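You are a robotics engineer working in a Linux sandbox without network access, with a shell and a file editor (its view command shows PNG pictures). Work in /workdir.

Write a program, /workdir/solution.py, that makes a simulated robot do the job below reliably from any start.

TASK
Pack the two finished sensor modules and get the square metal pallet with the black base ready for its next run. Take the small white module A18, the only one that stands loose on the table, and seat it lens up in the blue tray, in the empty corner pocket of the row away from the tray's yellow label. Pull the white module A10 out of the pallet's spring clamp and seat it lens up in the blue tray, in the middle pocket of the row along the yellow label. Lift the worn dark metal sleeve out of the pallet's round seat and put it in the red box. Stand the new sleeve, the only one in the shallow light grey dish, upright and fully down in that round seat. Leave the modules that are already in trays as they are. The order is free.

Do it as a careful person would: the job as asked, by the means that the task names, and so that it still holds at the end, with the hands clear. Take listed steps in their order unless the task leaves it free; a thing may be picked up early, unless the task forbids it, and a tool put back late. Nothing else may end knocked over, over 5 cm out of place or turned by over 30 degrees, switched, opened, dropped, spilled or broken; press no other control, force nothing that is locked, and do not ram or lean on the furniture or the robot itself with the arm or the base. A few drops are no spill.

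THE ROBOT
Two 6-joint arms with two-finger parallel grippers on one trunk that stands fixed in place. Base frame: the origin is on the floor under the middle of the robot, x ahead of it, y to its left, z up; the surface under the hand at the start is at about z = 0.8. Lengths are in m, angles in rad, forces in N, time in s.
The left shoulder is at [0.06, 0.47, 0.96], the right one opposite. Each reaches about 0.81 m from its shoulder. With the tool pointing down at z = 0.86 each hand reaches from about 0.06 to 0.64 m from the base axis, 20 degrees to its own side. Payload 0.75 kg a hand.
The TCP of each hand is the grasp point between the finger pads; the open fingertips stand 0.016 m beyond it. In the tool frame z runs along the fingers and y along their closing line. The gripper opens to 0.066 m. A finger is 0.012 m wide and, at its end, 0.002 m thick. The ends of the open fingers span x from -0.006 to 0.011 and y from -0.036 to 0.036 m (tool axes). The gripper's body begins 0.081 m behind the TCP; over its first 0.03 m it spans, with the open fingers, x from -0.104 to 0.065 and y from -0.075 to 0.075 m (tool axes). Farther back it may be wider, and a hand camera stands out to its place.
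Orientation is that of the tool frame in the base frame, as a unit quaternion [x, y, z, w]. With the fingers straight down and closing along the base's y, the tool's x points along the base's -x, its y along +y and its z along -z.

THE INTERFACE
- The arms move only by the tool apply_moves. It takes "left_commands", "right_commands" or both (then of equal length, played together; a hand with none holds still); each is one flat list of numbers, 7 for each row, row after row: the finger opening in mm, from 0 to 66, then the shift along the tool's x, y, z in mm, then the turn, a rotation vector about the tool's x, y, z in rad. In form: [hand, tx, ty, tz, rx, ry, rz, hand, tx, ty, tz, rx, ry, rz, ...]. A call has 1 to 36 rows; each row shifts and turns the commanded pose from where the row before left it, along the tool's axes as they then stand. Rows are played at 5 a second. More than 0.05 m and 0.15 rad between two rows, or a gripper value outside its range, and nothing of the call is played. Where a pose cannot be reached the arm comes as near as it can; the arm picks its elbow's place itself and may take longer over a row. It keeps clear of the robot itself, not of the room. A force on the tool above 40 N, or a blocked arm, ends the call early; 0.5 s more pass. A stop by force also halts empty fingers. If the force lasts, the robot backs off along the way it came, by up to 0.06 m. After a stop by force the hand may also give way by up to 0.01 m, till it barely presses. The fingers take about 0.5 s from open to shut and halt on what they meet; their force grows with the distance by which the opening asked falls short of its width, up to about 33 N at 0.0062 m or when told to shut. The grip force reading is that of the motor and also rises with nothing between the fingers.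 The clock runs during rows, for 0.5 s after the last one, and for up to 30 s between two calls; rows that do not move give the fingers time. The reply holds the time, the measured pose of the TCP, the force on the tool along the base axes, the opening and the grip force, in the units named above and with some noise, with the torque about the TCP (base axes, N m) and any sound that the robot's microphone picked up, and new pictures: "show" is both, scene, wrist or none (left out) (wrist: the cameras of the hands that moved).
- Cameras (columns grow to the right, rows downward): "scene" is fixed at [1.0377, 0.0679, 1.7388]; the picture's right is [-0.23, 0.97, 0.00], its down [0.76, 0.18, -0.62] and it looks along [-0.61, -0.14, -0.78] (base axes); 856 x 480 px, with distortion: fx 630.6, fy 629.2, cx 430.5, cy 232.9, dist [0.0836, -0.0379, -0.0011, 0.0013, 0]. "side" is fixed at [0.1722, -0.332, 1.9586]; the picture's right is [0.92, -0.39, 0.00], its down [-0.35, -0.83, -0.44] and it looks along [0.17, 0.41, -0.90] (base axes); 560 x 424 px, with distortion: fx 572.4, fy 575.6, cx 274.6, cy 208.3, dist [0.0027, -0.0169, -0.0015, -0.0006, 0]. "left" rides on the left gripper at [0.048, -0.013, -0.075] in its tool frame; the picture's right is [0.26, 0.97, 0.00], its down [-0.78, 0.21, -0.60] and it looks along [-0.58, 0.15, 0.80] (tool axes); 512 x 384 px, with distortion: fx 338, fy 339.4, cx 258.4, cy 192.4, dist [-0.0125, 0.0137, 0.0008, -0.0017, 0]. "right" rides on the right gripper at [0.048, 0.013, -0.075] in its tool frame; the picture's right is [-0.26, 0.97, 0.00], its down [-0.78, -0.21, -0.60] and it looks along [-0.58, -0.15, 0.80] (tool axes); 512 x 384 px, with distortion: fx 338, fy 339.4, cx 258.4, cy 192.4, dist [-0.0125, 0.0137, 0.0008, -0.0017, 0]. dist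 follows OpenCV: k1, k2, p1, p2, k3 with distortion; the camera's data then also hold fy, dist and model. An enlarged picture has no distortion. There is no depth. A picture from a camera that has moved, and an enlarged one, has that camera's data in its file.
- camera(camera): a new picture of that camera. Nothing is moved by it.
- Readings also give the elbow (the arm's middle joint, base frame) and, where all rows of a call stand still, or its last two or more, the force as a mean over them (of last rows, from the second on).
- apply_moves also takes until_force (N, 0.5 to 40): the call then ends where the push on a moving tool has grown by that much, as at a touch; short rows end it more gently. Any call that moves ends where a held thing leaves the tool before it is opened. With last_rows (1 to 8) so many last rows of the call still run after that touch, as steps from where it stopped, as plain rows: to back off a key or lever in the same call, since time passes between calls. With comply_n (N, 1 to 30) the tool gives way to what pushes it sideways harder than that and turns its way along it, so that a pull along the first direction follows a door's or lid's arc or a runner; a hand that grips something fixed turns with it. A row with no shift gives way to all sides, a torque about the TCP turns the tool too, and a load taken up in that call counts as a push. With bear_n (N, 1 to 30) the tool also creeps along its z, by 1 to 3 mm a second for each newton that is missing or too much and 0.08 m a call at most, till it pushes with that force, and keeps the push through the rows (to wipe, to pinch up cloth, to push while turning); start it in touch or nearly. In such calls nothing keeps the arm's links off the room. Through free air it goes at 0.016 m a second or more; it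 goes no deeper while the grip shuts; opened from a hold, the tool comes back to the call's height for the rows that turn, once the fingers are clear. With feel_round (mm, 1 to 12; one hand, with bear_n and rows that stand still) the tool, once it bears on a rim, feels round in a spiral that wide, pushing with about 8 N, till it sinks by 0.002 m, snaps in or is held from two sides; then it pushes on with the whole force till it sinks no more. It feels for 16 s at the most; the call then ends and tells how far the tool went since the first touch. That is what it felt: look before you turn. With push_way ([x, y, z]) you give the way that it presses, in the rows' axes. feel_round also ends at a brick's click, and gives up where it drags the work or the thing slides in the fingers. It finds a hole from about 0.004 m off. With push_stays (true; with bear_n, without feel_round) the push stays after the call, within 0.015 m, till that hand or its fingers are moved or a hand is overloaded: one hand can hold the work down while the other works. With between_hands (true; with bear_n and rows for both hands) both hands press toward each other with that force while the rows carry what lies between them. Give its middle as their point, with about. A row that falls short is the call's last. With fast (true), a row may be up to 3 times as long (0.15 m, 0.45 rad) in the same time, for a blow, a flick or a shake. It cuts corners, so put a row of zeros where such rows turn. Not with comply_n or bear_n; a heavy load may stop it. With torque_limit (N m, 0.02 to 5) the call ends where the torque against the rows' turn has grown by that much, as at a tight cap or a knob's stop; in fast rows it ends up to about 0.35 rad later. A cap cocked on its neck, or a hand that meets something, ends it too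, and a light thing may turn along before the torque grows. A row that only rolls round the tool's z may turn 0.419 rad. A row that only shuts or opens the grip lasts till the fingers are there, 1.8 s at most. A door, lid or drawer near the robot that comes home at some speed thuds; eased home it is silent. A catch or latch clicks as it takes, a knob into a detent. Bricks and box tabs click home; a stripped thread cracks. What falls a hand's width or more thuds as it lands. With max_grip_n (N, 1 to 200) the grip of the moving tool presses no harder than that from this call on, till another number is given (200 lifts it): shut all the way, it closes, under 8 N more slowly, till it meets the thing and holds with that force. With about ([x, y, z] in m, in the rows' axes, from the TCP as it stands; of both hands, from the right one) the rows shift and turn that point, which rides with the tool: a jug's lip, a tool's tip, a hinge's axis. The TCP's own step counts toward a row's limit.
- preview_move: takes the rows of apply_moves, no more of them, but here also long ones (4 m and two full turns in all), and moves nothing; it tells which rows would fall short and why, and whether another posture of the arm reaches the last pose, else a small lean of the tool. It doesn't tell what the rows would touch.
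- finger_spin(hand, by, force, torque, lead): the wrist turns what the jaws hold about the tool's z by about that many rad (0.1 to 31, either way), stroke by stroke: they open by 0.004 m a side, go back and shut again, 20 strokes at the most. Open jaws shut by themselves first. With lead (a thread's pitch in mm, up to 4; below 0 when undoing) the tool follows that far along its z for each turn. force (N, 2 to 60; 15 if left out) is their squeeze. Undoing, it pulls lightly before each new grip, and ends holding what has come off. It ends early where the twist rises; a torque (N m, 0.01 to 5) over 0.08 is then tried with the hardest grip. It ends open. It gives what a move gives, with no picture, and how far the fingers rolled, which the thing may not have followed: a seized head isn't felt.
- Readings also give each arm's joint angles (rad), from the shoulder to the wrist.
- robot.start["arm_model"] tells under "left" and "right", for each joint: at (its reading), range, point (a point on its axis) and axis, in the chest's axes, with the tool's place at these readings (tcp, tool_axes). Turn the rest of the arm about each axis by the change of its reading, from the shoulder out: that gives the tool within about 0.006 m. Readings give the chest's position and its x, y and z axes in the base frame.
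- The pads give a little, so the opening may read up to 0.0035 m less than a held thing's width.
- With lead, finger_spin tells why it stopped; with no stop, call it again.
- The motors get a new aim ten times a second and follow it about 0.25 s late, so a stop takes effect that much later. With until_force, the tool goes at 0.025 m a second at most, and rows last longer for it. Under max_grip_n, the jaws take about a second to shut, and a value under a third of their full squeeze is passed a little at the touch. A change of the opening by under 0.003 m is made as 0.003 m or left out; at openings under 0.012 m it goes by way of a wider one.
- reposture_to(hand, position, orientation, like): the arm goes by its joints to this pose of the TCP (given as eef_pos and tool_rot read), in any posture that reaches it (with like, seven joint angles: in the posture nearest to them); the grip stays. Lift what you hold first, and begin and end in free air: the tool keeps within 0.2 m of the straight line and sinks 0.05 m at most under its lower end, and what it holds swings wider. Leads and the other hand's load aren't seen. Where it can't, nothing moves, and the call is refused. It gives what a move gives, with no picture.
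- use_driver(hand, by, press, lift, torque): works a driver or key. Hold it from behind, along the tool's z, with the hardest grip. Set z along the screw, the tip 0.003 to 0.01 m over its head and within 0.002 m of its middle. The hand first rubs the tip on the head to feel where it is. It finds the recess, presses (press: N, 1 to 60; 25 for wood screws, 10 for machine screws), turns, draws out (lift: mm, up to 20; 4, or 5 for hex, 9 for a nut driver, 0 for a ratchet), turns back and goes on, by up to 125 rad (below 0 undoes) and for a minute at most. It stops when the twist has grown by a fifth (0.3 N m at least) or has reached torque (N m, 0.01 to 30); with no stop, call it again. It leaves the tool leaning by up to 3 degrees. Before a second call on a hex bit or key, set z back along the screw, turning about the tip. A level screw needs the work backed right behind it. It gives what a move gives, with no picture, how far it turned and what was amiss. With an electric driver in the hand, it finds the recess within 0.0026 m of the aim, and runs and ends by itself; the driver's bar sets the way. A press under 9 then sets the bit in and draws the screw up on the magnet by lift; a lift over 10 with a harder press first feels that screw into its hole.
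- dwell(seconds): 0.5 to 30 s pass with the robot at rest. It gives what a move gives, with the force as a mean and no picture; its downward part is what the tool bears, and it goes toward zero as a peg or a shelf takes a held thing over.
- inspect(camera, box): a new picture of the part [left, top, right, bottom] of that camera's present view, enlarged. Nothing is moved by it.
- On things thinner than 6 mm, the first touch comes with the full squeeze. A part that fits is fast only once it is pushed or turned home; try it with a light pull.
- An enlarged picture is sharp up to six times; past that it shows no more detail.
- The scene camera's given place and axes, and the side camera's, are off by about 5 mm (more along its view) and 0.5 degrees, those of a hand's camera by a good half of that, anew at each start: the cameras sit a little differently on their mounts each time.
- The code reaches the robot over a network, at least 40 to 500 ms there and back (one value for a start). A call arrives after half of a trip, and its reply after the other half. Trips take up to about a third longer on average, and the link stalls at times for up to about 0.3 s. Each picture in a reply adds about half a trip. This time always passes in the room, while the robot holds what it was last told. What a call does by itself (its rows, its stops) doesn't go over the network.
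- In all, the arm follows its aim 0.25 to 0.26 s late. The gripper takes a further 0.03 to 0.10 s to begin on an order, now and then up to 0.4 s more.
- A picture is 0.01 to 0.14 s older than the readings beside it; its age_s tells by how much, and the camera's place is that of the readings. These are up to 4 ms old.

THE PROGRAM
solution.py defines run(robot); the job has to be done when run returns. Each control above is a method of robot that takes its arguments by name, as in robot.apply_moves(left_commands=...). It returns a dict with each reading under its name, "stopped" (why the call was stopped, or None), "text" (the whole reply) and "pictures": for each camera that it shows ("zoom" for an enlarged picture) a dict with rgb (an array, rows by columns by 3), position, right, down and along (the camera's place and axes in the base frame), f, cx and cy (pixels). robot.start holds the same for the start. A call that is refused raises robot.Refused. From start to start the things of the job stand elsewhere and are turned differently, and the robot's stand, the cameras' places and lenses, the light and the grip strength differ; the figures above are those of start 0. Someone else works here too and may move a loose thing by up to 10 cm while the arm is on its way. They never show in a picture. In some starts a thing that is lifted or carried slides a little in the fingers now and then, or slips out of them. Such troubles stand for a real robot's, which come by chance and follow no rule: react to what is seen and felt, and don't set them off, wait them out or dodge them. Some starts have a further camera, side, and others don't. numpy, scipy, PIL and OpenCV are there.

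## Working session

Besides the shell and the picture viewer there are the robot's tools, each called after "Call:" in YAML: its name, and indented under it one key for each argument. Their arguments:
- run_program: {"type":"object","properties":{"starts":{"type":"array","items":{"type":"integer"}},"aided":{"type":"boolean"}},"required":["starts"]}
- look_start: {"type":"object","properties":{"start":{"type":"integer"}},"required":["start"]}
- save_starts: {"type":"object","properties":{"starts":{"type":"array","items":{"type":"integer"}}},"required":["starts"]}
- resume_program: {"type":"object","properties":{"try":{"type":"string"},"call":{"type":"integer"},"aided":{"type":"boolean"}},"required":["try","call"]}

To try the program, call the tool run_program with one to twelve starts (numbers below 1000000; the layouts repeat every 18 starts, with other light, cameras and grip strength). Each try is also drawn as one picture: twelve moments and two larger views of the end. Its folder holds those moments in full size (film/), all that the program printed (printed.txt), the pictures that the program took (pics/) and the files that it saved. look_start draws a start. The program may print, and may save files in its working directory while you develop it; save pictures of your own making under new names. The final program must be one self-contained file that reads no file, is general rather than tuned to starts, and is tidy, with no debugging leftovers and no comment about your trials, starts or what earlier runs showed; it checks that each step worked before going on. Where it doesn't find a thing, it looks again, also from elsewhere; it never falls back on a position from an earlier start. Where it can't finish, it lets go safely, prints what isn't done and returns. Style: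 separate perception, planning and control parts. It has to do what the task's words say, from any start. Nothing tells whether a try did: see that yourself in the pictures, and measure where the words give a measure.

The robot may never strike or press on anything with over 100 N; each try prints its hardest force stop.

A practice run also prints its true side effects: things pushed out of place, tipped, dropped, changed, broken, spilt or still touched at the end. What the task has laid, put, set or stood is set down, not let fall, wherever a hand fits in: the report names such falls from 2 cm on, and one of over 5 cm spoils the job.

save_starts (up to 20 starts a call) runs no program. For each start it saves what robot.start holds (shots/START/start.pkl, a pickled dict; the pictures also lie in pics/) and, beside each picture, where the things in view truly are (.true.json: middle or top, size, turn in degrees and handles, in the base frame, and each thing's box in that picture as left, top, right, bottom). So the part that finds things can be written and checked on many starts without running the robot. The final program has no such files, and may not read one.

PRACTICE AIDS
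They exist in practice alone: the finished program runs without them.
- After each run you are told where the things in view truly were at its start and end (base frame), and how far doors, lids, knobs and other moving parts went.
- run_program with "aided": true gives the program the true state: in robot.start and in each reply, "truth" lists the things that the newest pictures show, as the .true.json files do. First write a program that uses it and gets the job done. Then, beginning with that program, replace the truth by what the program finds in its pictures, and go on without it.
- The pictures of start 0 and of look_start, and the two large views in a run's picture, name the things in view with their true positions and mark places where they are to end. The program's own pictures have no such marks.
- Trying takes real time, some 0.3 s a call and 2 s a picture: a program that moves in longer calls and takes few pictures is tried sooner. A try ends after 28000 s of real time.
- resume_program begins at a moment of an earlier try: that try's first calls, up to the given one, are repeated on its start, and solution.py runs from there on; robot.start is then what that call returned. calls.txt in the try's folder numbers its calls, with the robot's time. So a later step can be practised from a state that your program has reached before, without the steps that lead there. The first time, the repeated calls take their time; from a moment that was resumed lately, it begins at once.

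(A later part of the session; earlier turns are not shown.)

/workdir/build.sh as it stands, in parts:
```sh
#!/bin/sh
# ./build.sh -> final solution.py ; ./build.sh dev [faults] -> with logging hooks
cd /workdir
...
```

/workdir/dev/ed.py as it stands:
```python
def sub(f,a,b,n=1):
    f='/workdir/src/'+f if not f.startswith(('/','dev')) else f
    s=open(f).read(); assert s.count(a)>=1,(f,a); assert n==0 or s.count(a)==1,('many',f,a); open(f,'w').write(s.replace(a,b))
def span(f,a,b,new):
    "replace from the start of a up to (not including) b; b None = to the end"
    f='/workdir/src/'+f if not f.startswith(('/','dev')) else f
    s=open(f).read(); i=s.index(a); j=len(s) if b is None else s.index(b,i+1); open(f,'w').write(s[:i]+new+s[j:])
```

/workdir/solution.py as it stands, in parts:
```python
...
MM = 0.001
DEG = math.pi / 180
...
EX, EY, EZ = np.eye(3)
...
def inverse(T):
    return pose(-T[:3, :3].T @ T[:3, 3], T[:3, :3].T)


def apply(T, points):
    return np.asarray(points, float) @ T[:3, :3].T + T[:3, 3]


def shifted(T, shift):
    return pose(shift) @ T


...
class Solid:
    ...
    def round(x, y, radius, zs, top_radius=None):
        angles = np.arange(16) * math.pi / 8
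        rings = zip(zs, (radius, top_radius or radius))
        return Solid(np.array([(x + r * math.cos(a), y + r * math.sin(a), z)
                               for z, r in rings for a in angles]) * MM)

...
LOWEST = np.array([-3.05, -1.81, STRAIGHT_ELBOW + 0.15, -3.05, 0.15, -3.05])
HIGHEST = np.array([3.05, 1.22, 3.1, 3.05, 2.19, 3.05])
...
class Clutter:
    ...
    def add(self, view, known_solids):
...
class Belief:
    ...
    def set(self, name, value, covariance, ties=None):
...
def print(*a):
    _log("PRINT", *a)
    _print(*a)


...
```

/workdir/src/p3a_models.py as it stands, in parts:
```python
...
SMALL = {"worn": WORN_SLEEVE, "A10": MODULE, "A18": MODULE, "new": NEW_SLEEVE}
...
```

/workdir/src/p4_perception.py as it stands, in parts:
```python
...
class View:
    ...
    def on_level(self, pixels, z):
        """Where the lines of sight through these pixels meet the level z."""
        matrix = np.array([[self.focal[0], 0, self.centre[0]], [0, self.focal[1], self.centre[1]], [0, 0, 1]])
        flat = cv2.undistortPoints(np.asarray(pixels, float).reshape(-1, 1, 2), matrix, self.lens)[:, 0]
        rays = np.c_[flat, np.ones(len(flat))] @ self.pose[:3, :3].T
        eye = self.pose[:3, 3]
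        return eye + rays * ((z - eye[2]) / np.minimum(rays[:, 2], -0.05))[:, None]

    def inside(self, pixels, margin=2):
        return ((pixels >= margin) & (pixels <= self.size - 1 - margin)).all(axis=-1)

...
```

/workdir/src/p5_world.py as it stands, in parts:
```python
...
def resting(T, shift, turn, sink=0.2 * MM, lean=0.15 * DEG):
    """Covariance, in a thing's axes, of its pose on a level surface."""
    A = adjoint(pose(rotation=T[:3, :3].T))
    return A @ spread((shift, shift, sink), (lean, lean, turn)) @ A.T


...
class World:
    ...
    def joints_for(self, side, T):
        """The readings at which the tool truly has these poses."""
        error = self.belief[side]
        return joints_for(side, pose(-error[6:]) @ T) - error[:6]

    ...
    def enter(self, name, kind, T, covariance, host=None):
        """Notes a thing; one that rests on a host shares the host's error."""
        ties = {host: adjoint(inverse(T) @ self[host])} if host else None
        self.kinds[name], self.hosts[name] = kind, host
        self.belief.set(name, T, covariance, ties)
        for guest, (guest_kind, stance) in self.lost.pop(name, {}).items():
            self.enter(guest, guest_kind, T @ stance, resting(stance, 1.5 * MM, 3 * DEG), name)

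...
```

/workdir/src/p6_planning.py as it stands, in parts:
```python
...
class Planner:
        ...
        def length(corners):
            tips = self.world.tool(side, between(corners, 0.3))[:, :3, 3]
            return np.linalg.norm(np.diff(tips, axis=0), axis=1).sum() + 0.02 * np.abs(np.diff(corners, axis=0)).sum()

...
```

```bash
cd /workdir && ./build.sh && cat src/p1_geometry.py src/p3b_kinematics.py && sed -n 236,400p src/p4_perception.py && sed -n 183,200p src/p6_planning.py
```

```text
"""Packs two sensor modules into the blue tray and changes the sleeve of the pallet.

Parts: geometry, shapes of the things, perception, planning, control, the job.
Poses are 4x4 matrices. The shapes are written in millimetres, all else in metres.
"""
import contextlib
import functools
import itertools
import math

import cv2
import numpy as np
from scipy.spatial import ConvexHull
from scipy.spatial.transform import Rotation

MM = 0.001
DEG = math.pi / 180
TABLE = 0.8
EX, EY, EZ = np.eye(3)


# ======================================================================== geometry

def unit(v):
    v = np.asarray(v, float)
    return v / (np.linalg.norm(v, axis=-1, keepdims=True) + 1e-12)


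def rot(vector):
    return cv2.Rodrigues(np.asarray(vector, float))[0]


def rotvec(matrix):
    return Rotation.from_matrix(matrix).as_rotvec()


def pose(position=(0, 0, 0), rotation=np.eye(3)):
    T = np.eye(4)
    T[:3, :3], T[:3, 3] = rotation, position
    return T


def standing(x, y, yaw=0.0, z=TABLE):
    return pose((x, y, z), rot(yaw * EZ))


def inverse(T):
    return pose(-T[:3, :3].T @ T[:3, 3], T[:3, :3].T)


def apply(T, points):
    return np.asarray(points, float) @ T[:3, :3].T + T[:3, 3]


def shifted(T, shift):
    return pose(shift) @ T


def twist(step):
    """The small motion (shift, turn) as a pose."""
    return pose(step[:3], rot(step[3:]))


def difference(A, B):
    """The motion (shift, turn), in the axes of A, that leads from A to B."""
    D = inverse(A) @ B
    return np.concatenate([D[:3, 3], rotvec(D[:3, :3])])


def adjoint(T):
    """Carries a small motion from the frame T into the frame that T is given in."""
    R = T[:3, :3]
    A = np.zeros((6, 6))
    A[:3, :3] = A[3:, 3:] = R
    A[:3, 3:] = np.cross(T[:3, 3], R.T).T
    return A


def spread(shift, turn):
    """Covariance of a small motion with these standard deviations."""
    return np.diag(np.concatenate([np.broadcast_to(shift, 3), np.broadcast_to(turn, 3)]) ** 2)


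def yaw_of(T):
    return math.atan2(T[1, 0], T[0, 0])


def angle_between(a, b):
    return math.acos(float(np.clip(unit(a) @ unit(b), -1, 1)))


def lean(T):
    return angle_between(T[:3, 2], EZ)


def levelled(T, z=TABLE):
    return standing(*T[:2, 3], yaw_of(T), z)


class Solid:
    """A convex body, kept as its corners and as the planes n.x + d <= 0."""

    def __init__(self, corners, planes=None):
        self.corners = np.asarray(corners, float)
        if planes is None:
            planes = ConvexHull(self.corners).equations
            planes = planes[np.unique(planes.round(5) + 0.0, axis=0, return_index=True)[1]]
        self.planes = planes

    @staticmethod
    def box(xs, ys, zs):
        return Solid(np.array(list(itertools.product(xs, ys, zs))) * MM)

    @staticmethod
    def round(x, y, radius, zs, top_radius=None):
        angles = np.arange(16) * math.pi / 8
        rings = zip(zs, (radius, top_radius or radius))
        return Solid(np.array([(x + r * math.cos(a), y + r * math.sin(a), z)
                               for z, r in rings for a in angles]) * MM)

    @staticmethod
    def ring(radii, zs):
        """The pieces of a tube's wall about the z axis."""
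        piece = Solid(np.array([(r * math.cos(a), r * math.sin(a), z)
                                for r, a, z in itertools.product(radii, (-25 * DEG, 25 * DEG), zs)]) * MM)
        return [piece.moved(standing(0, 0, turn, 0)) for turn in np.arange(8) * 45 * DEG]

    def moved(self, T):
        normals = self.planes[:, :3] @ T[:3, :3].T
        return Solid(apply(T, self.corners), np.c_[normals, self.planes[:, 3] - normals @ T[:3, 3]])

    def distance(self, points):
        """Distance of points from the body (a lower bound near its edges; below 0 inside)."""
        return (points @ self.planes[:, :3].T + self.planes[:, 3]).max(axis=-1)

    def hides(self, eye, points, grown):
        """Which lines of sight from the eye to the points pass through the body."""
        at_eye = self.planes[:, :3] @ eye + self.planes[:, 3] - grown
        at_points = points @ self.planes[:, :3].T + self.planes[:, 3] - grown
        slope = at_points - at_eye
        crossing = -at_eye / np.where(np.abs(slope) < 1e-12, 1e-12, slope)
        enters = np.where(slope < 0, crossing, 0).max(axis=1)
        leaves = np.where(slope >= 0, crossing, 1).min(axis=1)
        return np.maximum(enters, 0) < np.minimum(leaves, 1)


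# ======================================================================== kinematics

SIDES = ("left", "right")
SHOULDER = {"left": np.array([0.06, 0.47, 0.96]), "right": np.array([0.06, -0.47, 0.96])}
UPPER_ARM, FOREARM, HAND = np.array([0.05955, 0, 0.3]), 0.3, 0.1998
STRAIGHT_ELBOW = math.atan2(UPPER_ARM[0], UPPER_ARM[2])
LOWEST = np.array([-3.05, -1.81, STRAIGHT_ELBOW + 0.15, -3.05, 0.15, -3.05])
HIGHEST = np.array([3.05, 1.22, 3.1, 3.05, 2.19, 3.05])
POINTING_DOWN = np.diag([-1.0, 1.0, -1.0])


def turned(axis, angles):
    return Rotation.from_rotvec(np.reshape(angles, (-1, 1)) * axis).as_matrix().reshape(np.shape(angles) + (3, 3))


def links(side, q):
    """Poses of upper arm, forearm and tool for joint angles of any array shape."""
    q = np.moveaxis(np.asarray(q, float), -1, 0)
    frames = np.tile(np.eye(4), (3,) + q[0].shape + (1, 1))
    upper = turned(EZ, q[0]) @ turned(EY, q[1])
    fore = upper @ turned(EY, q[2])
    tool = fore @ turned(EZ, q[3]) @ turned(EY, q[4]) @ turned(EZ, q[5])
    elbow = SHOULDER[side] + upper @ UPPER_ARM
    frames[..., :3, :3] = upper, fore, tool
    frames[0, ..., :3, 3], frames[1, ..., :3, 3] = SHOULDER[side], elbow
    frames[2, ..., :3, 3] = elbow + FOREARM * fore[..., 2] + HAND * tool[..., 2]
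    return frames


def forward(side, q):
    return links(side, q)[2]


def jacobian(side, q):
    """How the tool moves, in its own axes, with each joint."""
    T = forward(side, q)
    return np.array([difference(T, moved) for moved in forward(side, q + 1e-4 * np.eye(6))]).T / 1e-4


def joints_for(side, T):
    """Joint angles, elbow up, for tool poses of any array shape; out of reach, the elbow is straight."""
    x, y, z = np.moveaxis(T[..., :3, 3] - HAND * T[..., :3, 2] - SHOULDER[side], -1, 0)
    upper = np.linalg.norm(UPPER_ARM)
    bend = np.arccos(np.clip((x * x + y * y + z * z - upper ** 2 - FOREARM ** 2) / (2 * upper * FOREARM), -1, 1))
    waist, elbow = np.arctan2(y, x), bend + STRAIGHT_ELBOW
    shoulder = (np.arctan2(np.hypot(x, y), z) - STRAIGHT_ELBOW
                - np.arctan2(FOREARM * np.sin(bend), upper + FOREARM * np.cos(bend)))
    M = np.swapaxes(turned(EZ, waist) @ turned(EY, shoulder + elbow), -1, -2) @ T[..., :3, :3]
    return np.stack([waist, shoulder, elbow, np.arctan2(M[..., 1, 2], M[..., 0, 2]),
                     np.arccos(np.clip(M[..., 2, 2], -1, 1)), np.arctan2(M[..., 2, 1], -M[..., 2, 0])], axis=-1)


def within_limits(q, margin=0.0):
    return ((q >= LOWEST + margin) & (q <= HIGHEST - margin)).all(axis=-1)


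def read_joints(side, reply):
    """The six joint angles of a reply, made finer by the reading of the tool's place."""
    q = np.array(reply[side + "_joint angles"], float)[[0, 1, 3, 4, 5, 6]]
    q *= (-1, 1, 1, -1, 1, -1) if side == "left" else 1
    T = forward(side, q)
    J = T[:3, :3] @ jacobian(side, q)[:3]
    miss = np.array(reply[side + "_eef_pos"]) - T[:3, 3]
    return q + J.T @ np.linalg.solve(J @ J.T + 0.02 * np.eye(3), miss)
def overhead(view, xs, ys, z, cell):
    """The view redrawn as if the camera looked straight down, and which of its pixels are real."""
    eye = view.pose[:3, 3]
    x, y = np.meshgrid(np.arange(*xs, cell), np.arange(*ys, cell), indexing="ij")
    pixels, depth = view.project(np.stack([x, y, np.full_like(x, z)], axis=-1))
    shrink = cell * view.focal[0] / max(np.median(depth), 0.1)
    soft = cv2.GaussianBlur(view.rgb, (0, 0), 0.4 * shrink) if shrink > 1.2 else view.rgb
    picture = {"rgb": cv2.remap(soft, pixels.astype(np.float32), None, cv2.INTER_LINEAR),
               "position": eye, "right": EY, "down": EX, "along": -EZ, "f": (eye[2] - z) / cell,
               "cx": (eye[1] - ys[0]) / cell + 0.5, "cy": (eye[0] - xs[0]) / cell + 0.5}
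    real = (view.inside(pixels) & (depth > 0.03)).astype(np.uint8)
    return View(picture), cv2.erode(real, np.ones((7, 7), np.uint8)).astype(np.float32)


def sweep(view, kind, xs, ys, level, count):
    """Tries a thing at every place and turn within an area; the likeliest poses, best first."""
    cell = float(np.clip(kind.radius / 28, 0.9 * MM, 3 * MM))
    rim = kind.radius + 0.02 + kind.middle[2]
    z = level + kind.middle[2]
    flat, real = overhead(view, (xs[0] - rim, xs[1] + rim), (ys[0] - rim, ys[1] + rim), z, cell)
    gx, gy = flat.slopes(1.1)
    pad = int(rim / cell)
    maps = {}

    def likeness_map(sector, tone):
        if (sector, tone) not in maps:
            nx, ny = math.cos(sector * math.pi / 8), math.sin(sector * math.pi / 8)
            across, along = gx * nx + gy * ny, np.linalg.norm(gx * ny - gy * nx, axis=2)
            across = -(across @ np.float32(tone)) if any(tone) else np.linalg.norm(across, axis=2)
            maps[sector, tone] = np.pad(real * (across - along) / (np.abs(across) + along + 0.15), pad)
        return maps[sector, tone]

    tile = 0.35 * (view.pose[2, 3] - z)
    turns = np.arange(0, kind.period, 3 * cell / kind.radius) if kind.period else [0.0]
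    found = []
    borders = [np.linspace(*span, math.ceil((span[1] - span[0]) / tile) + 1) for span in (xs, ys)]
    for (x0, x1), (y0, y1) in itertools.product(*(zip(line, line[1:]) for line in borders)):
        rows, columns = (math.ceil(span / 2 / cell) for span in (x1 - x0, y1 - y0))
        for turn in turns:
            T = standing((x0 + x1) / 2, (y0 + y1) / 2, turn, level)
            outline = Outline(flat, kind.shape, T, most=110, clipped=False)
            sectors = np.round(np.arctan2(*outline.normals.T[::-1]) * 8 / math.pi).astype(int) % 16
            total = np.zeros((2 * rows + 1, 2 * columns + 1), np.float32)
            for (u, v), sector, tone in zip(np.round(outline.pixels).astype(int) + pad, sectors, outline.tones):
                part = likeness_map(sector, tuple(tone))[max(v - rows, 0):v + rows + 1,
                                                         max(u - columns, 0):u + columns + 1]
                if part.shape == total.shape:
                    total += part
            peaks = np.argwhere(total >= cv2.dilate(total, np.ones((9, 9))))
            for i, j in peaks[np.argsort(-total[tuple(peaks.T)])[:count]]:
                found.append((total[i, j] / max(len(outline), 40),
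                              shifted(T, ((i - rows) * cell, (j - columns) * cell, 0))))
    best = []
    for score, T in sorted(found, key=lambda pair: -pair[0]):
        near = [other for other in best if np.linalg.norm(other[:3, 3] - T[:3, 3]) < 0.6 * kind.radius]
        if len(near) < 3 and all(np.linalg.norm(difference(other, T)[3:]) > 25 * DEG for other in near):
            best.append(T)
        if len(best) == count:
            break
    return best


def search(view, kind, xs, ys, level=TABLE, count=8):
    """Fits of a thing that stands on a level anywhere within an area, the best first."""
    flips = np.arange(0, kind.period, kind.sought.period) if kind.period else [0]
    starts = [T @ standing(0, 0, flip, 0) for T in sweep(view, kind.sought, xs, ys, level, count) for flip in flips]
    fits = [refine(view, kind.shape, Fit(T, resting(T, 0.01, 6 * DEG, 0.004, 0.5 * DEG)), reach=2.5) for T in starts]
    return sorted(fits, key=lambda fit: -fit.evidence)


def has_colours(view, shape, T):
    return all(np.percentile(sample(view.tones, view.project(apply(T, points))[0]) @ hue, 65) > 0.3
               for points, hue in shape.patches)


def bare_table(view):
    """Mask of the pixels that show the table and nothing on it."""
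    gx, gy = view.slopes(1.0)
    smooth = ~cv2.dilate(np.uint8((gx * gx + gy * gy).sum(axis=2) > 0.17 ** 2), np.ones((3, 3))).astype(bool)
    tones = cv2.GaussianBlur(view.tones, (0, 0), 1.5)
    grid = np.stack(np.meshgrid(np.arange(0.3, 0.7, 0.01), np.arange(-0.4, 0.5, 0.01), TABLE), axis=-1)
    pixels, depth = view.project(grid.reshape(-1, 3))
    u, v = pixels[view.inside(pixels)].astype(int).T
    if smooth[v, u].sum() < 50:
        return np.zeros(smooth.shape, np.uint8)
    change = tones - np.median(tones[v, u][smooth[v, u]], axis=0)
    level = change.mean(axis=2)
    smooth &= (level > -0.6) & (np.linalg.norm(change - level[..., None], axis=2) < 0.13)
    _, labels, stats, _ = cv2.connectedComponentsWithStats(np.uint8(smooth), connectivity=4)
    wide = stats[:, cv2.CC_STAT_AREA] * (np.median(depth) / view.focal[0]) ** 2 > 0.07 ** 2
    bare = cv2.dilate(np.uint8(wide[labels] & smooth), np.ones((5, 5)))
    return cv2.morphologyEx(bare, cv2.MORPH_CLOSE, np.ones((5, 5)))


def covered(view, solids):
    """Mask of the pixels that these bodies cover."""
    mask = np.zeros(view.rgb.shape[:2], np.uint8)
    for solid in solids:
        pixels, depth = view.project(solid.corners)
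        if depth.min() > 0.005:
            cv2.fillConvexPoly(mask, cv2.convexHull(np.round(pixels).astype(np.int32)), 1)
    return mask


def bare_around(view, bare, places):
    """For each place, the share of a ring round it that shows bare table, of what no screen hides."""
    angles = np.arange(24) * math.pi / 12
    ring = np.asarray(places)[:, None, :2] + 0.036 * np.c_[np.cos(angles), np.sin(angles)]
    pixels, _ = view.project(np.dstack([ring, np.full(ring.shape[:2], TABLE)]))
    open_ = view.inside(pixels) & (sample(np.float32(covered(view, view.screens)), pixels)[..., 0] < 0.5)
    return (sample(np.float32(bare), pixels)[..., 0] * open_).sum(axis=1) / (open_.sum(axis=1) + 3)


def dark_spots(view, xs, ys):
    """Places and strengths of small dark things, such as a lens or a sleeve, that no screen explains."""
    cell = 1.5 * MM
    flat, real = overhead(view, xs, ys, TABLE + 0.014, cell)
    level = cv2.GaussianBlur(flat.tones.mean(axis=2), (0, 0), 1.8)
    depth = cv2.morphologyEx(level, cv2.MORPH_BLACKHAT, np.ones((17, 17)))
    depth *= real * (1 - covered(flat, view.screens))
    peaks = np.argwhere((depth >= cv2.dilate(depth, np.ones((21, 21)))) & (depth > 0.2))
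    return peaks * cell + (xs[0], ys[0]), depth[tuple(peaks.T)]


class Clutter:
    """A map of the table: where it was seen bare, and how high unknown things may stand on it."""

    CELL, CORNER, CELLS, TALLEST = 0.01, np.array([0.15, -0.7]), (75, 140), 0.09

    def __init__(self):
        self.places = self.CORNER + (np.moveaxis(np.indices(self.CELLS), 0, -1) + 0.5) * self.CELL
        self.bare = np.zeros(self.CELLS, bool)
        self.bound = np.full(self.CELLS, self.TALLEST, np.float32)
        self.suspect = np.zeros(self.CELLS, bool)
        self.heights = np.zeros(self.CELLS, np.float32)

    def add(self, view, known_solids):
        bare = np.float32(bare_table(view))
        known = np.float32(cv2.dilate(covered(view, view.screens + known_solids), np.ones((17, 17))))
        filled = np.ones(self.CELLS, bool)
        for height in np.arange(0, self.TALLEST, 0.01):
            pixels, _ = view.project(np.dstack([self.places, np.full(self.CELLS, TABLE + height)]))
            empty, explained = (sample(mask, pixels)[..., 0] > 0.5 for mask in (bare, known))
            if height == 0:
                self.bare |= empty & ~explained
                self.suspect |= view.inside(pixels) & ~empty & ~explained
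            self.bound[filled & empty] = np.minimum(self.bound[filled & empty], height)
            filled &= ~empty
        heights = cv2.morphologyEx(self.bound * self.suspect, cv2.MORPH_OPEN, np.ones((2, 2)), anchor=(0, 0))
        self.heights = cv2.dilate(heights, np.ones((3, 3)))

    def least_seen(self, points):
        """The points, those with the least bare table in sight round them first."""
        return points[np.argsort(self.at(cv2.blur(np.float32(self.bare), (21, 21)), points))]

    def at(self, layer, points):
        cells = np.clip(((points[..., :2] - self.CORNER) / self.CELL).astype(int), 0, np.array(self.CELLS) - 1)
        return layer[cells[..., 0], cells[..., 1]]

def between(corners, step):
    """Joint angles along straight stretches between the corners, at most `step` apart."""
    return np.vstack([corners[0]] + [np.linspace(a, b, math.ceil(np.abs(b - a).max() / step + 1e-9) + 1)[1:]
                                     for a, b in zip(corners, corners[1:])])


class Planner:
    """Chooses grasps, places to put a thing down on the way, viewpoints and routes."""

    BACK, LIFT, SPREAD, DETOUR = 0.05, 0.035, 13 * MM, 6.0

    def __init__(self, world):
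        self.world = world
        self.random = np.random.default_rng(0)
        self.failures, self.intent = {side: [] for side in SIDES}, None

    def intend(self, side, T):
```

```bash
cd /workdir && awk 'length>120{print FILENAME":"FNR": "length}' src/p*.py; python3 - <<'E'
import ast,re,collections
src=open('solution.py').read(); t=ast.parse(src)
words=collections.Counter(re.findall(r'[A-Za-z_]\w*',re.sub(r'""".*?"""|#.*?\n','\n',src,flags=re.S)))
names=set()
for n in ast.walk(t):
    if isinstance(n,(ast.FunctionDef,ast.ClassDef)): names.add(n.name)
    if isinstance(n,ast.Name) and isinstance(n.ctx,ast.Store): names.add(n.id)
    if isinstance(n,ast.Attribute) and isinstance(n.ctx,ast.Store): names.add(n.attr)
    if isinstance(n,ast.alias): names.add(n.name.split('.')[0])
print('once:',[n for n in names if words[n]<2])
for f in ast.walk(t):
    if isinstance(f,ast.FunctionDef):
        st={n.id for n in ast.walk(f) if isinstance(n,ast.Name) and isinstance(n.ctx,ast.Store)}|{a.arg for a in f.args.args}
        ld={n.id for n in ast.walk(f) if isinstance(n,ast.Name) and isinstance(n.ctx,ast.Load)}
        u=st-ld-{'_','self'}
        if u: print(f.name,u)
loads={n.attr for n in ast.walk(t) if isinstance(n,ast.Attribute) and isinstance(n.ctx,ast.Load)}
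print('attrs never read:',{n.attr for n in ast.walk(t) if isinstance(n,ast.Attribute) and isinstance(n.ctx,ast.Store)}-loads)
E
grep -nE "open\(|truth|pickle|import |print\(" solution.py; wc solution.py
```

```text
src/p3a_models.py:102: 126
src/p3a_models.py:115: 133
src/p5_world.py:159: 125
src/p6_planning.py:154: 124
src/p6_planning.py:415: 123
src/p6_planning.py:438: 122
src/p6_planning.py:444: 122
src/p7_control.py:15: 121
src/p8_job.py:79: 124
once: ['__contains__', 'on_level', '__len__', 'numpy']
sweep {'score'}
attrs never read: set()
6:import contextlib
7:import functools
8:import itertools
9:import math
11:import cv2
12:import numpy as np
13:from scipy.spatial import ConvexHull
14:from scipy.spatial.transform import Rotation
2339:            print(trouble)
2403:                print("Not done:", step)
  2407  14202 116768 solution.py
```

```bash
cd /workdir && cat build.sh && wc -l src/*.py solution.py && awk 'length > 120 {print FILENAME":"FNR": "length}' src/*.py && grep -n "on_level" src/*.py && grep -n "for score, T in sorted" src/*.py
```

```text
#!/bin/sh
# ./build.sh -> final solution.py ; ./build.sh dev [faults] -> with logging hooks
cd /workdir
if [ "$1" = dev ]; then cat src/p*.py dev/hooks.py > solution.py; else cat src/p*.py > solution.py; fi
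if [ -n "$2" ]; then echo "_FAULT = '$2'.split()" >> solution.py; cat dev/faults.py >> solution.py; fi
python3 -c "import ast;ast.parse(open('solution.py').read())"
   144 src/p1_geometry.py
   105 src/p2_shape.py
   229 src/p3a_models.py
    66 src/p3b_kinematics.py
   393 src/p4_perception.py
   357 src/p5_world.py
   452 src/p6_planning.py
   286 src/p7_control.py
   375 src/p8_job.py
  2407 solution.py
  4814 total
src/p3a_models.py:102: 126
src/p3a_models.py:115: 133
src/p5_world.py:159: 125
src/p6_planning.py:154: 124
src/p6_planning.py:415: 123
src/p6_planning.py:438: 122
src/p6_planning.py:444: 122
src/p7_control.py:15: 121
src/p8_job.py:79: 124
src/p4_perception.py:34:    def on_level(self, pixels, z):
src/p4_perception.py:289:    for score, T in sorted(found, key=lambda pair: -pair[0]):
```

```bash
cd /workdir && sed -n 25,45p src/p4_perception.py; echo ----; sed -n 280,300p src/p4_perception.py; echo ----; sed -n 100,104p src/p3a_models.py; sed -n 113,117p src/p3a_models.py; echo ----; sed -n 157,161p src/p5_world.py; echo ----; sed -n '152,156p;413,417p;436,446p' src/p6_planning.py; echo ----; sed -n 13,17p src/p7_control.py; echo ---; sed -n 77,81p src/p8_job.py; cat dev/ed.py
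```

```text
        depth = local[..., 2]
        x, y = np.clip(np.moveaxis(local[..., :2], -1, 0) / np.maximum(depth, 1e-4), -5, 5)
        k1, k2, p1, p2, k3 = self.lens
        r2 = np.minimum(x * x + y * y, 1.3)
        radial = 1 + r2 * (k1 + r2 * (k2 + r2 * k3))
        bent = np.stack([x * radial + 2 * p1 * x * y + p2 * (r2 + 2 * x * x),
                         y * radial + 2 * p2 * x * y + p1 * (r2 + 2 * y * y)], axis=-1)
        return bent * self.focal + self.centre, depth

    def on_level(self, pixels, z):
        """Where the lines of sight through these pixels meet the level z."""
        matrix = np.array([[self.focal[0], 0, self.centre[0]], [0, self.focal[1], self.centre[1]], [0, 0, 1]])
        flat = cv2.undistortPoints(np.asarray(pixels, float).reshape(-1, 1, 2), matrix, self.lens)[:, 0]
        rays = np.c_[flat, np.ones(len(flat))] @ self.pose[:3, :3].T
        eye = self.pose[:3, 3]
        return eye + rays * ((z - eye[2]) / np.minimum(rays[:, 2], -0.05))[:, None]

    def inside(self, pixels, margin=2):
        return ((pixels >= margin) & (pixels <= self.size - 1 - margin)).all(axis=-1)

    def screened(self, points):
----
                part = likeness_map(sector, tuple(tone))[max(v - rows, 0):v + rows + 1,
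                                                         max(u - columns, 0):u + columns + 1]
                if part.shape == total.shape:
                    total += part
            peaks = np.argwhere(total >= cv2.dilate(total, np.ones((9, 9))))
            for i, j in peaks[np.argsort(-total[tuple(peaks.T)])[:count]]:
                found.append((total[i, j] / max(len(outline), 40),
                              shifted(T, ((i - rows) * cell, (j - columns) * cell, 0))))
    best = []
    for score, T in sorted(found, key=lambda pair: -pair[0]):
        near = [other for other in best if np.linalg.norm(other[:3, 3] - T[:3, 3]) < 0.6 * kind.radius]
        if len(near) < 3 and all(np.linalg.norm(difference(other, T)[3:]) > 25 * DEG for other in near):
            best.append(T)
        if len(best) == count:
            break
    return best


def search(view, kind, xs, ys, level=TABLE, count=8):
    """Fits of a thing that stands on a level anywhere within an area, the best first."""
    flips = np.arange(0, kind.period, kind.sought.period) if kind.period else [0]
----
    s.circle(21, 12, 47, 11.45, ANY, NEAR)
    s.detail = 3.2
    for xs, ys, z in (((-40, -19), (-25.6, -22.4), 61.5), ((-40, -19), (14.5, 17.7), 61.5), ((-44, -40.5), (-16.1, 8.1), 67)):
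        s.rectangle(xs, ys, z, BRIGHT, sides="yY")
    s.detail = 100
    s.rectangle((0.4, 11.5), (52.3, 74.1), 65.5, BRIGHT, 2)
    return Kind(s, [Solid.box((-80, 80), (-80, 80), (0, 47)), Solid.box((-54, -12), (-44, 38), (47, 62.3)),
                    Solid.box((-54, -46), (44, 76), (47, 72)), Solid.round(21, 12, 11.5, (47, 51.2))] + s.solids[first:], proof=0.33)


----
        """The thing that would bear what stands at a point, or None for the table."""
        for host in FLOORS:
            if host in self and (np.abs(apply(inverse(self[host]), point)) < self.kinds[host].corners.max(axis=0))[:2].all():
                return host
        return None
----
        heights = points[:, 2] - TABLE
        distances = heights.copy()
        near = ((self.bounds[:, 0] < points.max(axis=0) + 0.1) & (self.bounds[:, 1] > points.min(axis=0) - 0.1)).all(axis=1)
        for index in np.flatnonzero(near):
            close = points[:, 2] - self.margins < self.bounds[index, 1, 2] + 0.04
            T = self.world.tool(side, start + share * (end - start))
            toward = unit((SHOULDER[side] - T[:3, 3]) * (1, 1, 0))
            return np.clip(self.world.joints_for(side, shifted(T, up * EZ + inward * toward)), LOWEST + 0.1, HIGHEST - 0.1)

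        yield [start, end]
        best = (np.inf, None)
        for candidates in (self._detours(side, start, end), self._scatter(start, end)):
            for cost, corners in sorted(((length(corners), corners) for corners in candidates), key=lambda pair: pair[0]):
                if cost >= best[0]:
                    break
                path = between(corners, 0.04)
                for q in path[self.random.permutation(len(path))]:
                    crowding = room.crowding(q, 0.025)
                    allowed = max(0.85, *(at - 2 * np.abs(q - near).max() + 0.05 for at, near in zip(ends, (start, end))))
                    cost += np.inf if crowding > allowed else 0.12 * crowding ** 2
                    if cost >= best[0]:
----
        self.side = side
        self.state = np.r_[np.zeros(6), (0, -5, -1, 0, 0, 0), (1.5, 17, 6, 1.5, 2.5, 2), -20, 25] * 1e-3
        self.covariance = np.diag(np.r_[np.zeros(6), (1, 6, 4, 1.5, 3, 1.5), (0.7, 4, 2, 0.7, 1, 1), 25, 20] * 1e-3) ** 2

    def lose_track(self, q, shift, turn):
---
    def load_pallet(self):
        for name, stance in (("A10", CLAMP), ("worn", SEAT)):
            self.world.enter(name, SMALL[name], self.world["pallet"] @ stance, resting(stance, 1.5 * MM, 2 * DEG), "pallet")

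    def seek(self, name):
def sub(f,a,b,n=1):
    f='/workdir/src/'+f if not f.startswith(('/','dev')) else f
    s=open(f).read(); assert s.count(a)>=1,(f,a); assert n==0 or s.count(a)==1,('many',f,a); open(f,'w').write(s.replace(a,b))
def span(f,a,b,new):
    "replace from the start of a up to (not including) b; b None = to the end"
    f='/workdir/src/'+f if not f.startswith(('/','dev')) else f
    s=open(f).read(); i=s.index(a); j=len(s) if b is None else s.index(b,i+1); open(f,'w').write(s[:i]+new+s[j:])
```

```bash
cd /workdir && cp -r src src_run030 && cat > /tmp/t.py <<'EOF'
import sys
sys.path.insert(0,'/workdir/dev')
from ed import *
span('p4_perception.py','    def on_level(','    def inside(','')
sub('p4_perception.py','for score, T in sorted(found','for _, T in sorted(found')
sub('p3a_models.py','''(14.5, 17.7), 61.5), ((-44, -40.5), (-16.1, 8.1), 67)):''','''(14.5, 17.7), 61.5),
                      ((-44, -40.5), (-16.1, 8.1), 67)):''')
sub('p3a_models.py','''Solid.round(21, 12, 11.5, (47, 51.2))] + s.solids[first:], proof=0.33)''','''Solid.round(21, 12, 11.5, (47, 51.2))]
                + s.solids[first:], proof=0.33)''')
sub('p5_world.py','''            if host in self and (np.abs(apply(inverse(self[host]), point)) < self.kinds[host].corners.max(axis=0))[:2].all():
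                return host
''','''            if host in self:
                if (np.abs(apply(inverse(self[host]), point)) < self.kinds[host].corners.max(axis=0))[:2].all():
                    return host
''')
sub('p6_planning.py','''        near = ((self.bounds[:, 0] < points.max(axis=0) + 0.1) & (self.bounds[:, 1] > points.min(axis=0) - 0.1)).all(axis=1)
''','''        near = ((self.bounds[:, 0] < points.max(axis=0) + 0.1)
                & (self.bounds[:, 1] > points.min(axis=0) - 0.1)).all(axis=1)
''')
sub('p6_planning.py','''            return np.clip(self.world.joints_for(side, shifted(T, up * EZ + inward * toward)), LOWEST + 0.1, HIGHEST - 0.1)
''','''            q = self.world.joints_for(side, shifted(T, up * EZ + inward * toward))
            return np.clip(q, LOWEST + 0.1, HIGHEST - 0.1)
''')
sub('p6_planning.py','''            for cost, corners in sorted(((length(corners), corners) for corners in candidates), key=lambda pair: pair[0]):
''','''            measured = [(length(corners), corners) for corners in candidates]
            for cost, corners in sorted(measured, key=lambda pair: pair[0]):
''')
sub('p6_planning.py','''                    allowed = max(0.85, *(at - 2 * np.abs(q - near).max() + 0.05 for at, near in zip(ends, (start, end))))
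''','''                    allowed = max(0.85, *(at - 2 * np.abs(q - near).max() + 0.05
                                          for at, near in zip(ends, (start, end))))
''')
sub('p7_control.py','''        self.covariance = np.diag(np.r_[np.zeros(6), (1, 6, 4, 1.5, 3, 1.5), (0.7, 4, 2, 0.7, 1, 1), 25, 20] * 1e-3) ** 2
''','''        spread = np.r_[np.zeros(6), (1, 6, 4, 1.5, 3, 1.5), (0.7, 4, 2, 0.7, 1, 1), 25, 20] * 1e-3
        self.covariance = np.diag(spread) ** 2
''')
sub('p8_job.py','''            self.world.enter(name, SMALL[name], self.world["pallet"] @ stance, resting(stance, 1.5 * MM, 2 * DEG), "pallet")
''','''            self.world.enter(name, SMALL[name], self.world["pallet"] @ stance,
                             resting(stance, 1.5 * MM, 2 * DEG), "pallet")
''')
EOF
python3 /tmp/t.py && ./build.sh && awk 'length > 120 {print FILENAME":"FNR": "length}' solution.py; python3 -m pyflakes solution.py 2>&1 | head; python3 -c "import solution; print('ok')"; diff -r src src_run030 | grep -v pycache | head -80; sed -n 1,30p solution.py; grep -n "open(\|np.load\|pickle\|truth\|imwrite\|imread" solution.py
```

```text
python3.13: No module named pyflakes
ok
diff -r src/p3a_models.py src_run030/p3a_models.py
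102,103c102
<     for xs, ys, z in (((-40, -19), (-25.6, -22.4), 61.5), ((-40, -19), (14.5, 17.7), 61.5),
<                       ((-44, -40.5), (-16.1, 8.1), 67)):
---
>     for xs, ys, z in (((-40, -19), (-25.6, -22.4), 61.5), ((-40, -19), (14.5, 17.7), 61.5), ((-44, -40.5), (-16.1, 8.1), 67)):
116,117c115
<                     Solid.box((-54, -46), (44, 76), (47, 72)), Solid.round(21, 12, 11.5, (47, 51.2))]
<                 + s.solids[first:], proof=0.33)
---
>                     Solid.box((-54, -46), (44, 76), (47, 72)), Solid.round(21, 12, 11.5, (47, 51.2))] + s.solids[first:], proof=0.33)
diff -r src/p4_perception.py src_run030/p4_perception.py
33a34,41
>     def on_level(self, pixels, z):
>         """Where the lines of sight through these pixels meet the level z."""
>         matrix = np.array([[self.focal[0], 0, self.centre[0]], [0, self.focal[1], self.centre[1]], [0, 0, 1]])
>         flat = cv2.undistortPoints(np.asarray(pixels, float).reshape(-1, 1, 2), matrix, self.lens)[:, 0]
>         rays = np.c_[flat, np.ones(len(flat))] @ self.pose[:3, :3].T
>         eye = self.pose[:3, 3]
>         return eye + rays * ((z - eye[2]) / np.minimum(rays[:, 2], -0.05))[:, None]
> 
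281c289
<     for _, T in sorted(found, key=lambda pair: -pair[0]):
---
>     for score, T in sorted(found, key=lambda pair: -pair[0]):
diff -r src/p5_world.py src_run030/p5_world.py
159,161c159,160
<             if host in self:
<                 if (np.abs(apply(inverse(self[host]), point)) < self.kinds[host].corners.max(axis=0))[:2].all():
<                     return host
---
>             if host in self and (np.abs(apply(inverse(self[host]), point)) < self.kinds[host].corners.max(axis=0))[:2].all():
>                 return host
diff -r src/p6_planning.py src_run030/p6_planning.py
154,155c154
<         near = ((self.bounds[:, 0] < points.max(axis=0) + 0.1)
<                 & (self.bounds[:, 1] > points.min(axis=0) - 0.1)).all(axis=1)
---
>         near = ((self.bounds[:, 0] < points.max(axis=0) + 0.1) & (self.bounds[:, 1] > points.min(axis=0) - 0.1)).all(axis=1)
416,417c415
<             q = self.world.joints_for(side, shifted(T, up * EZ + inward * toward))
<             return np.clip(q, LOWEST + 0.1, HIGHEST - 0.1)
---
>             return np.clip(self.world.joints_for(side, shifted(T, up * EZ + inward * toward)), LOWEST + 0.1, HIGHEST - 0.1)
440,441c438
<             measured = [(length(corners), corners) for corners in candidates]
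<             for cost, corners in sorted(measured, key=lambda pair: pair[0]):
---
>             for cost, corners in sorted(((length(corners), corners) for corners in candidates), key=lambda pair: pair[0]):
447,448c444
<                     allowed = max(0.85, *(at - 2 * np.abs(q - near).max() + 0.05
<                                           for at, near in zip(ends, (start, end))))
---
>                     allowed = max(0.85, *(at - 2 * np.abs(q - near).max() + 0.05 for at, near in zip(ends, (start, end))))
diff -r src/p7_control.py src_run030/p7_control.py
15,16c15
<         spread = np.r_[np.zeros(6), (1, 6, 4, 1.5, 3, 1.5), (0.7, 4, 2, 0.7, 1, 1), 25, 20] * 1e-3
<         self.covariance = np.diag(spread) ** 2
---
>         self.covariance = np.diag(np.r_[np.zeros(6), (1, 6, 4, 1.5, 3, 1.5), (0.7, 4, 2, 0.7, 1, 1), 25, 20] * 1e-3) ** 2
diff -r src/p8_job.py src_run030/p8_job.py
79,80c79
<             self.world.enter(name, SMALL[name], self.world["pallet"] @ stance,
<                              resting(stance, 1.5 * MM, 2 * DEG), "pallet")
---
>             self.world.enter(name, SMALL[name], self.world["pallet"] @ stance, resting(stance, 1.5 * MM, 2 * DEG), "pallet")
"""Packs two sensor modules into the blue tray and changes the sleeve of the pallet.

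Parts: geometry, shapes of the things, perception, planning, control, the job.
Poses are 4x4 matrices. The shapes are written in millimetres, all else in metres.
"""
import contextlib
import functools
import itertools
import math

import cv2
import numpy as np
from scipy.spatial import ConvexHull
from scipy.spatial.transform import Rotation

MM = 0.001
DEG = math.pi / 180
TABLE = 0.8
EX, EY, EZ = np.eye(3)


# ======================================================================== geometry

def unit(v):
    v = np.asarray(v, float)
    return v / (np.linalg.norm(v, axis=-1, keepdims=True) + 1e-12)


def rot(vector):
    return cv2.Rodrigues(np.asarray(vector, float))[0]
```

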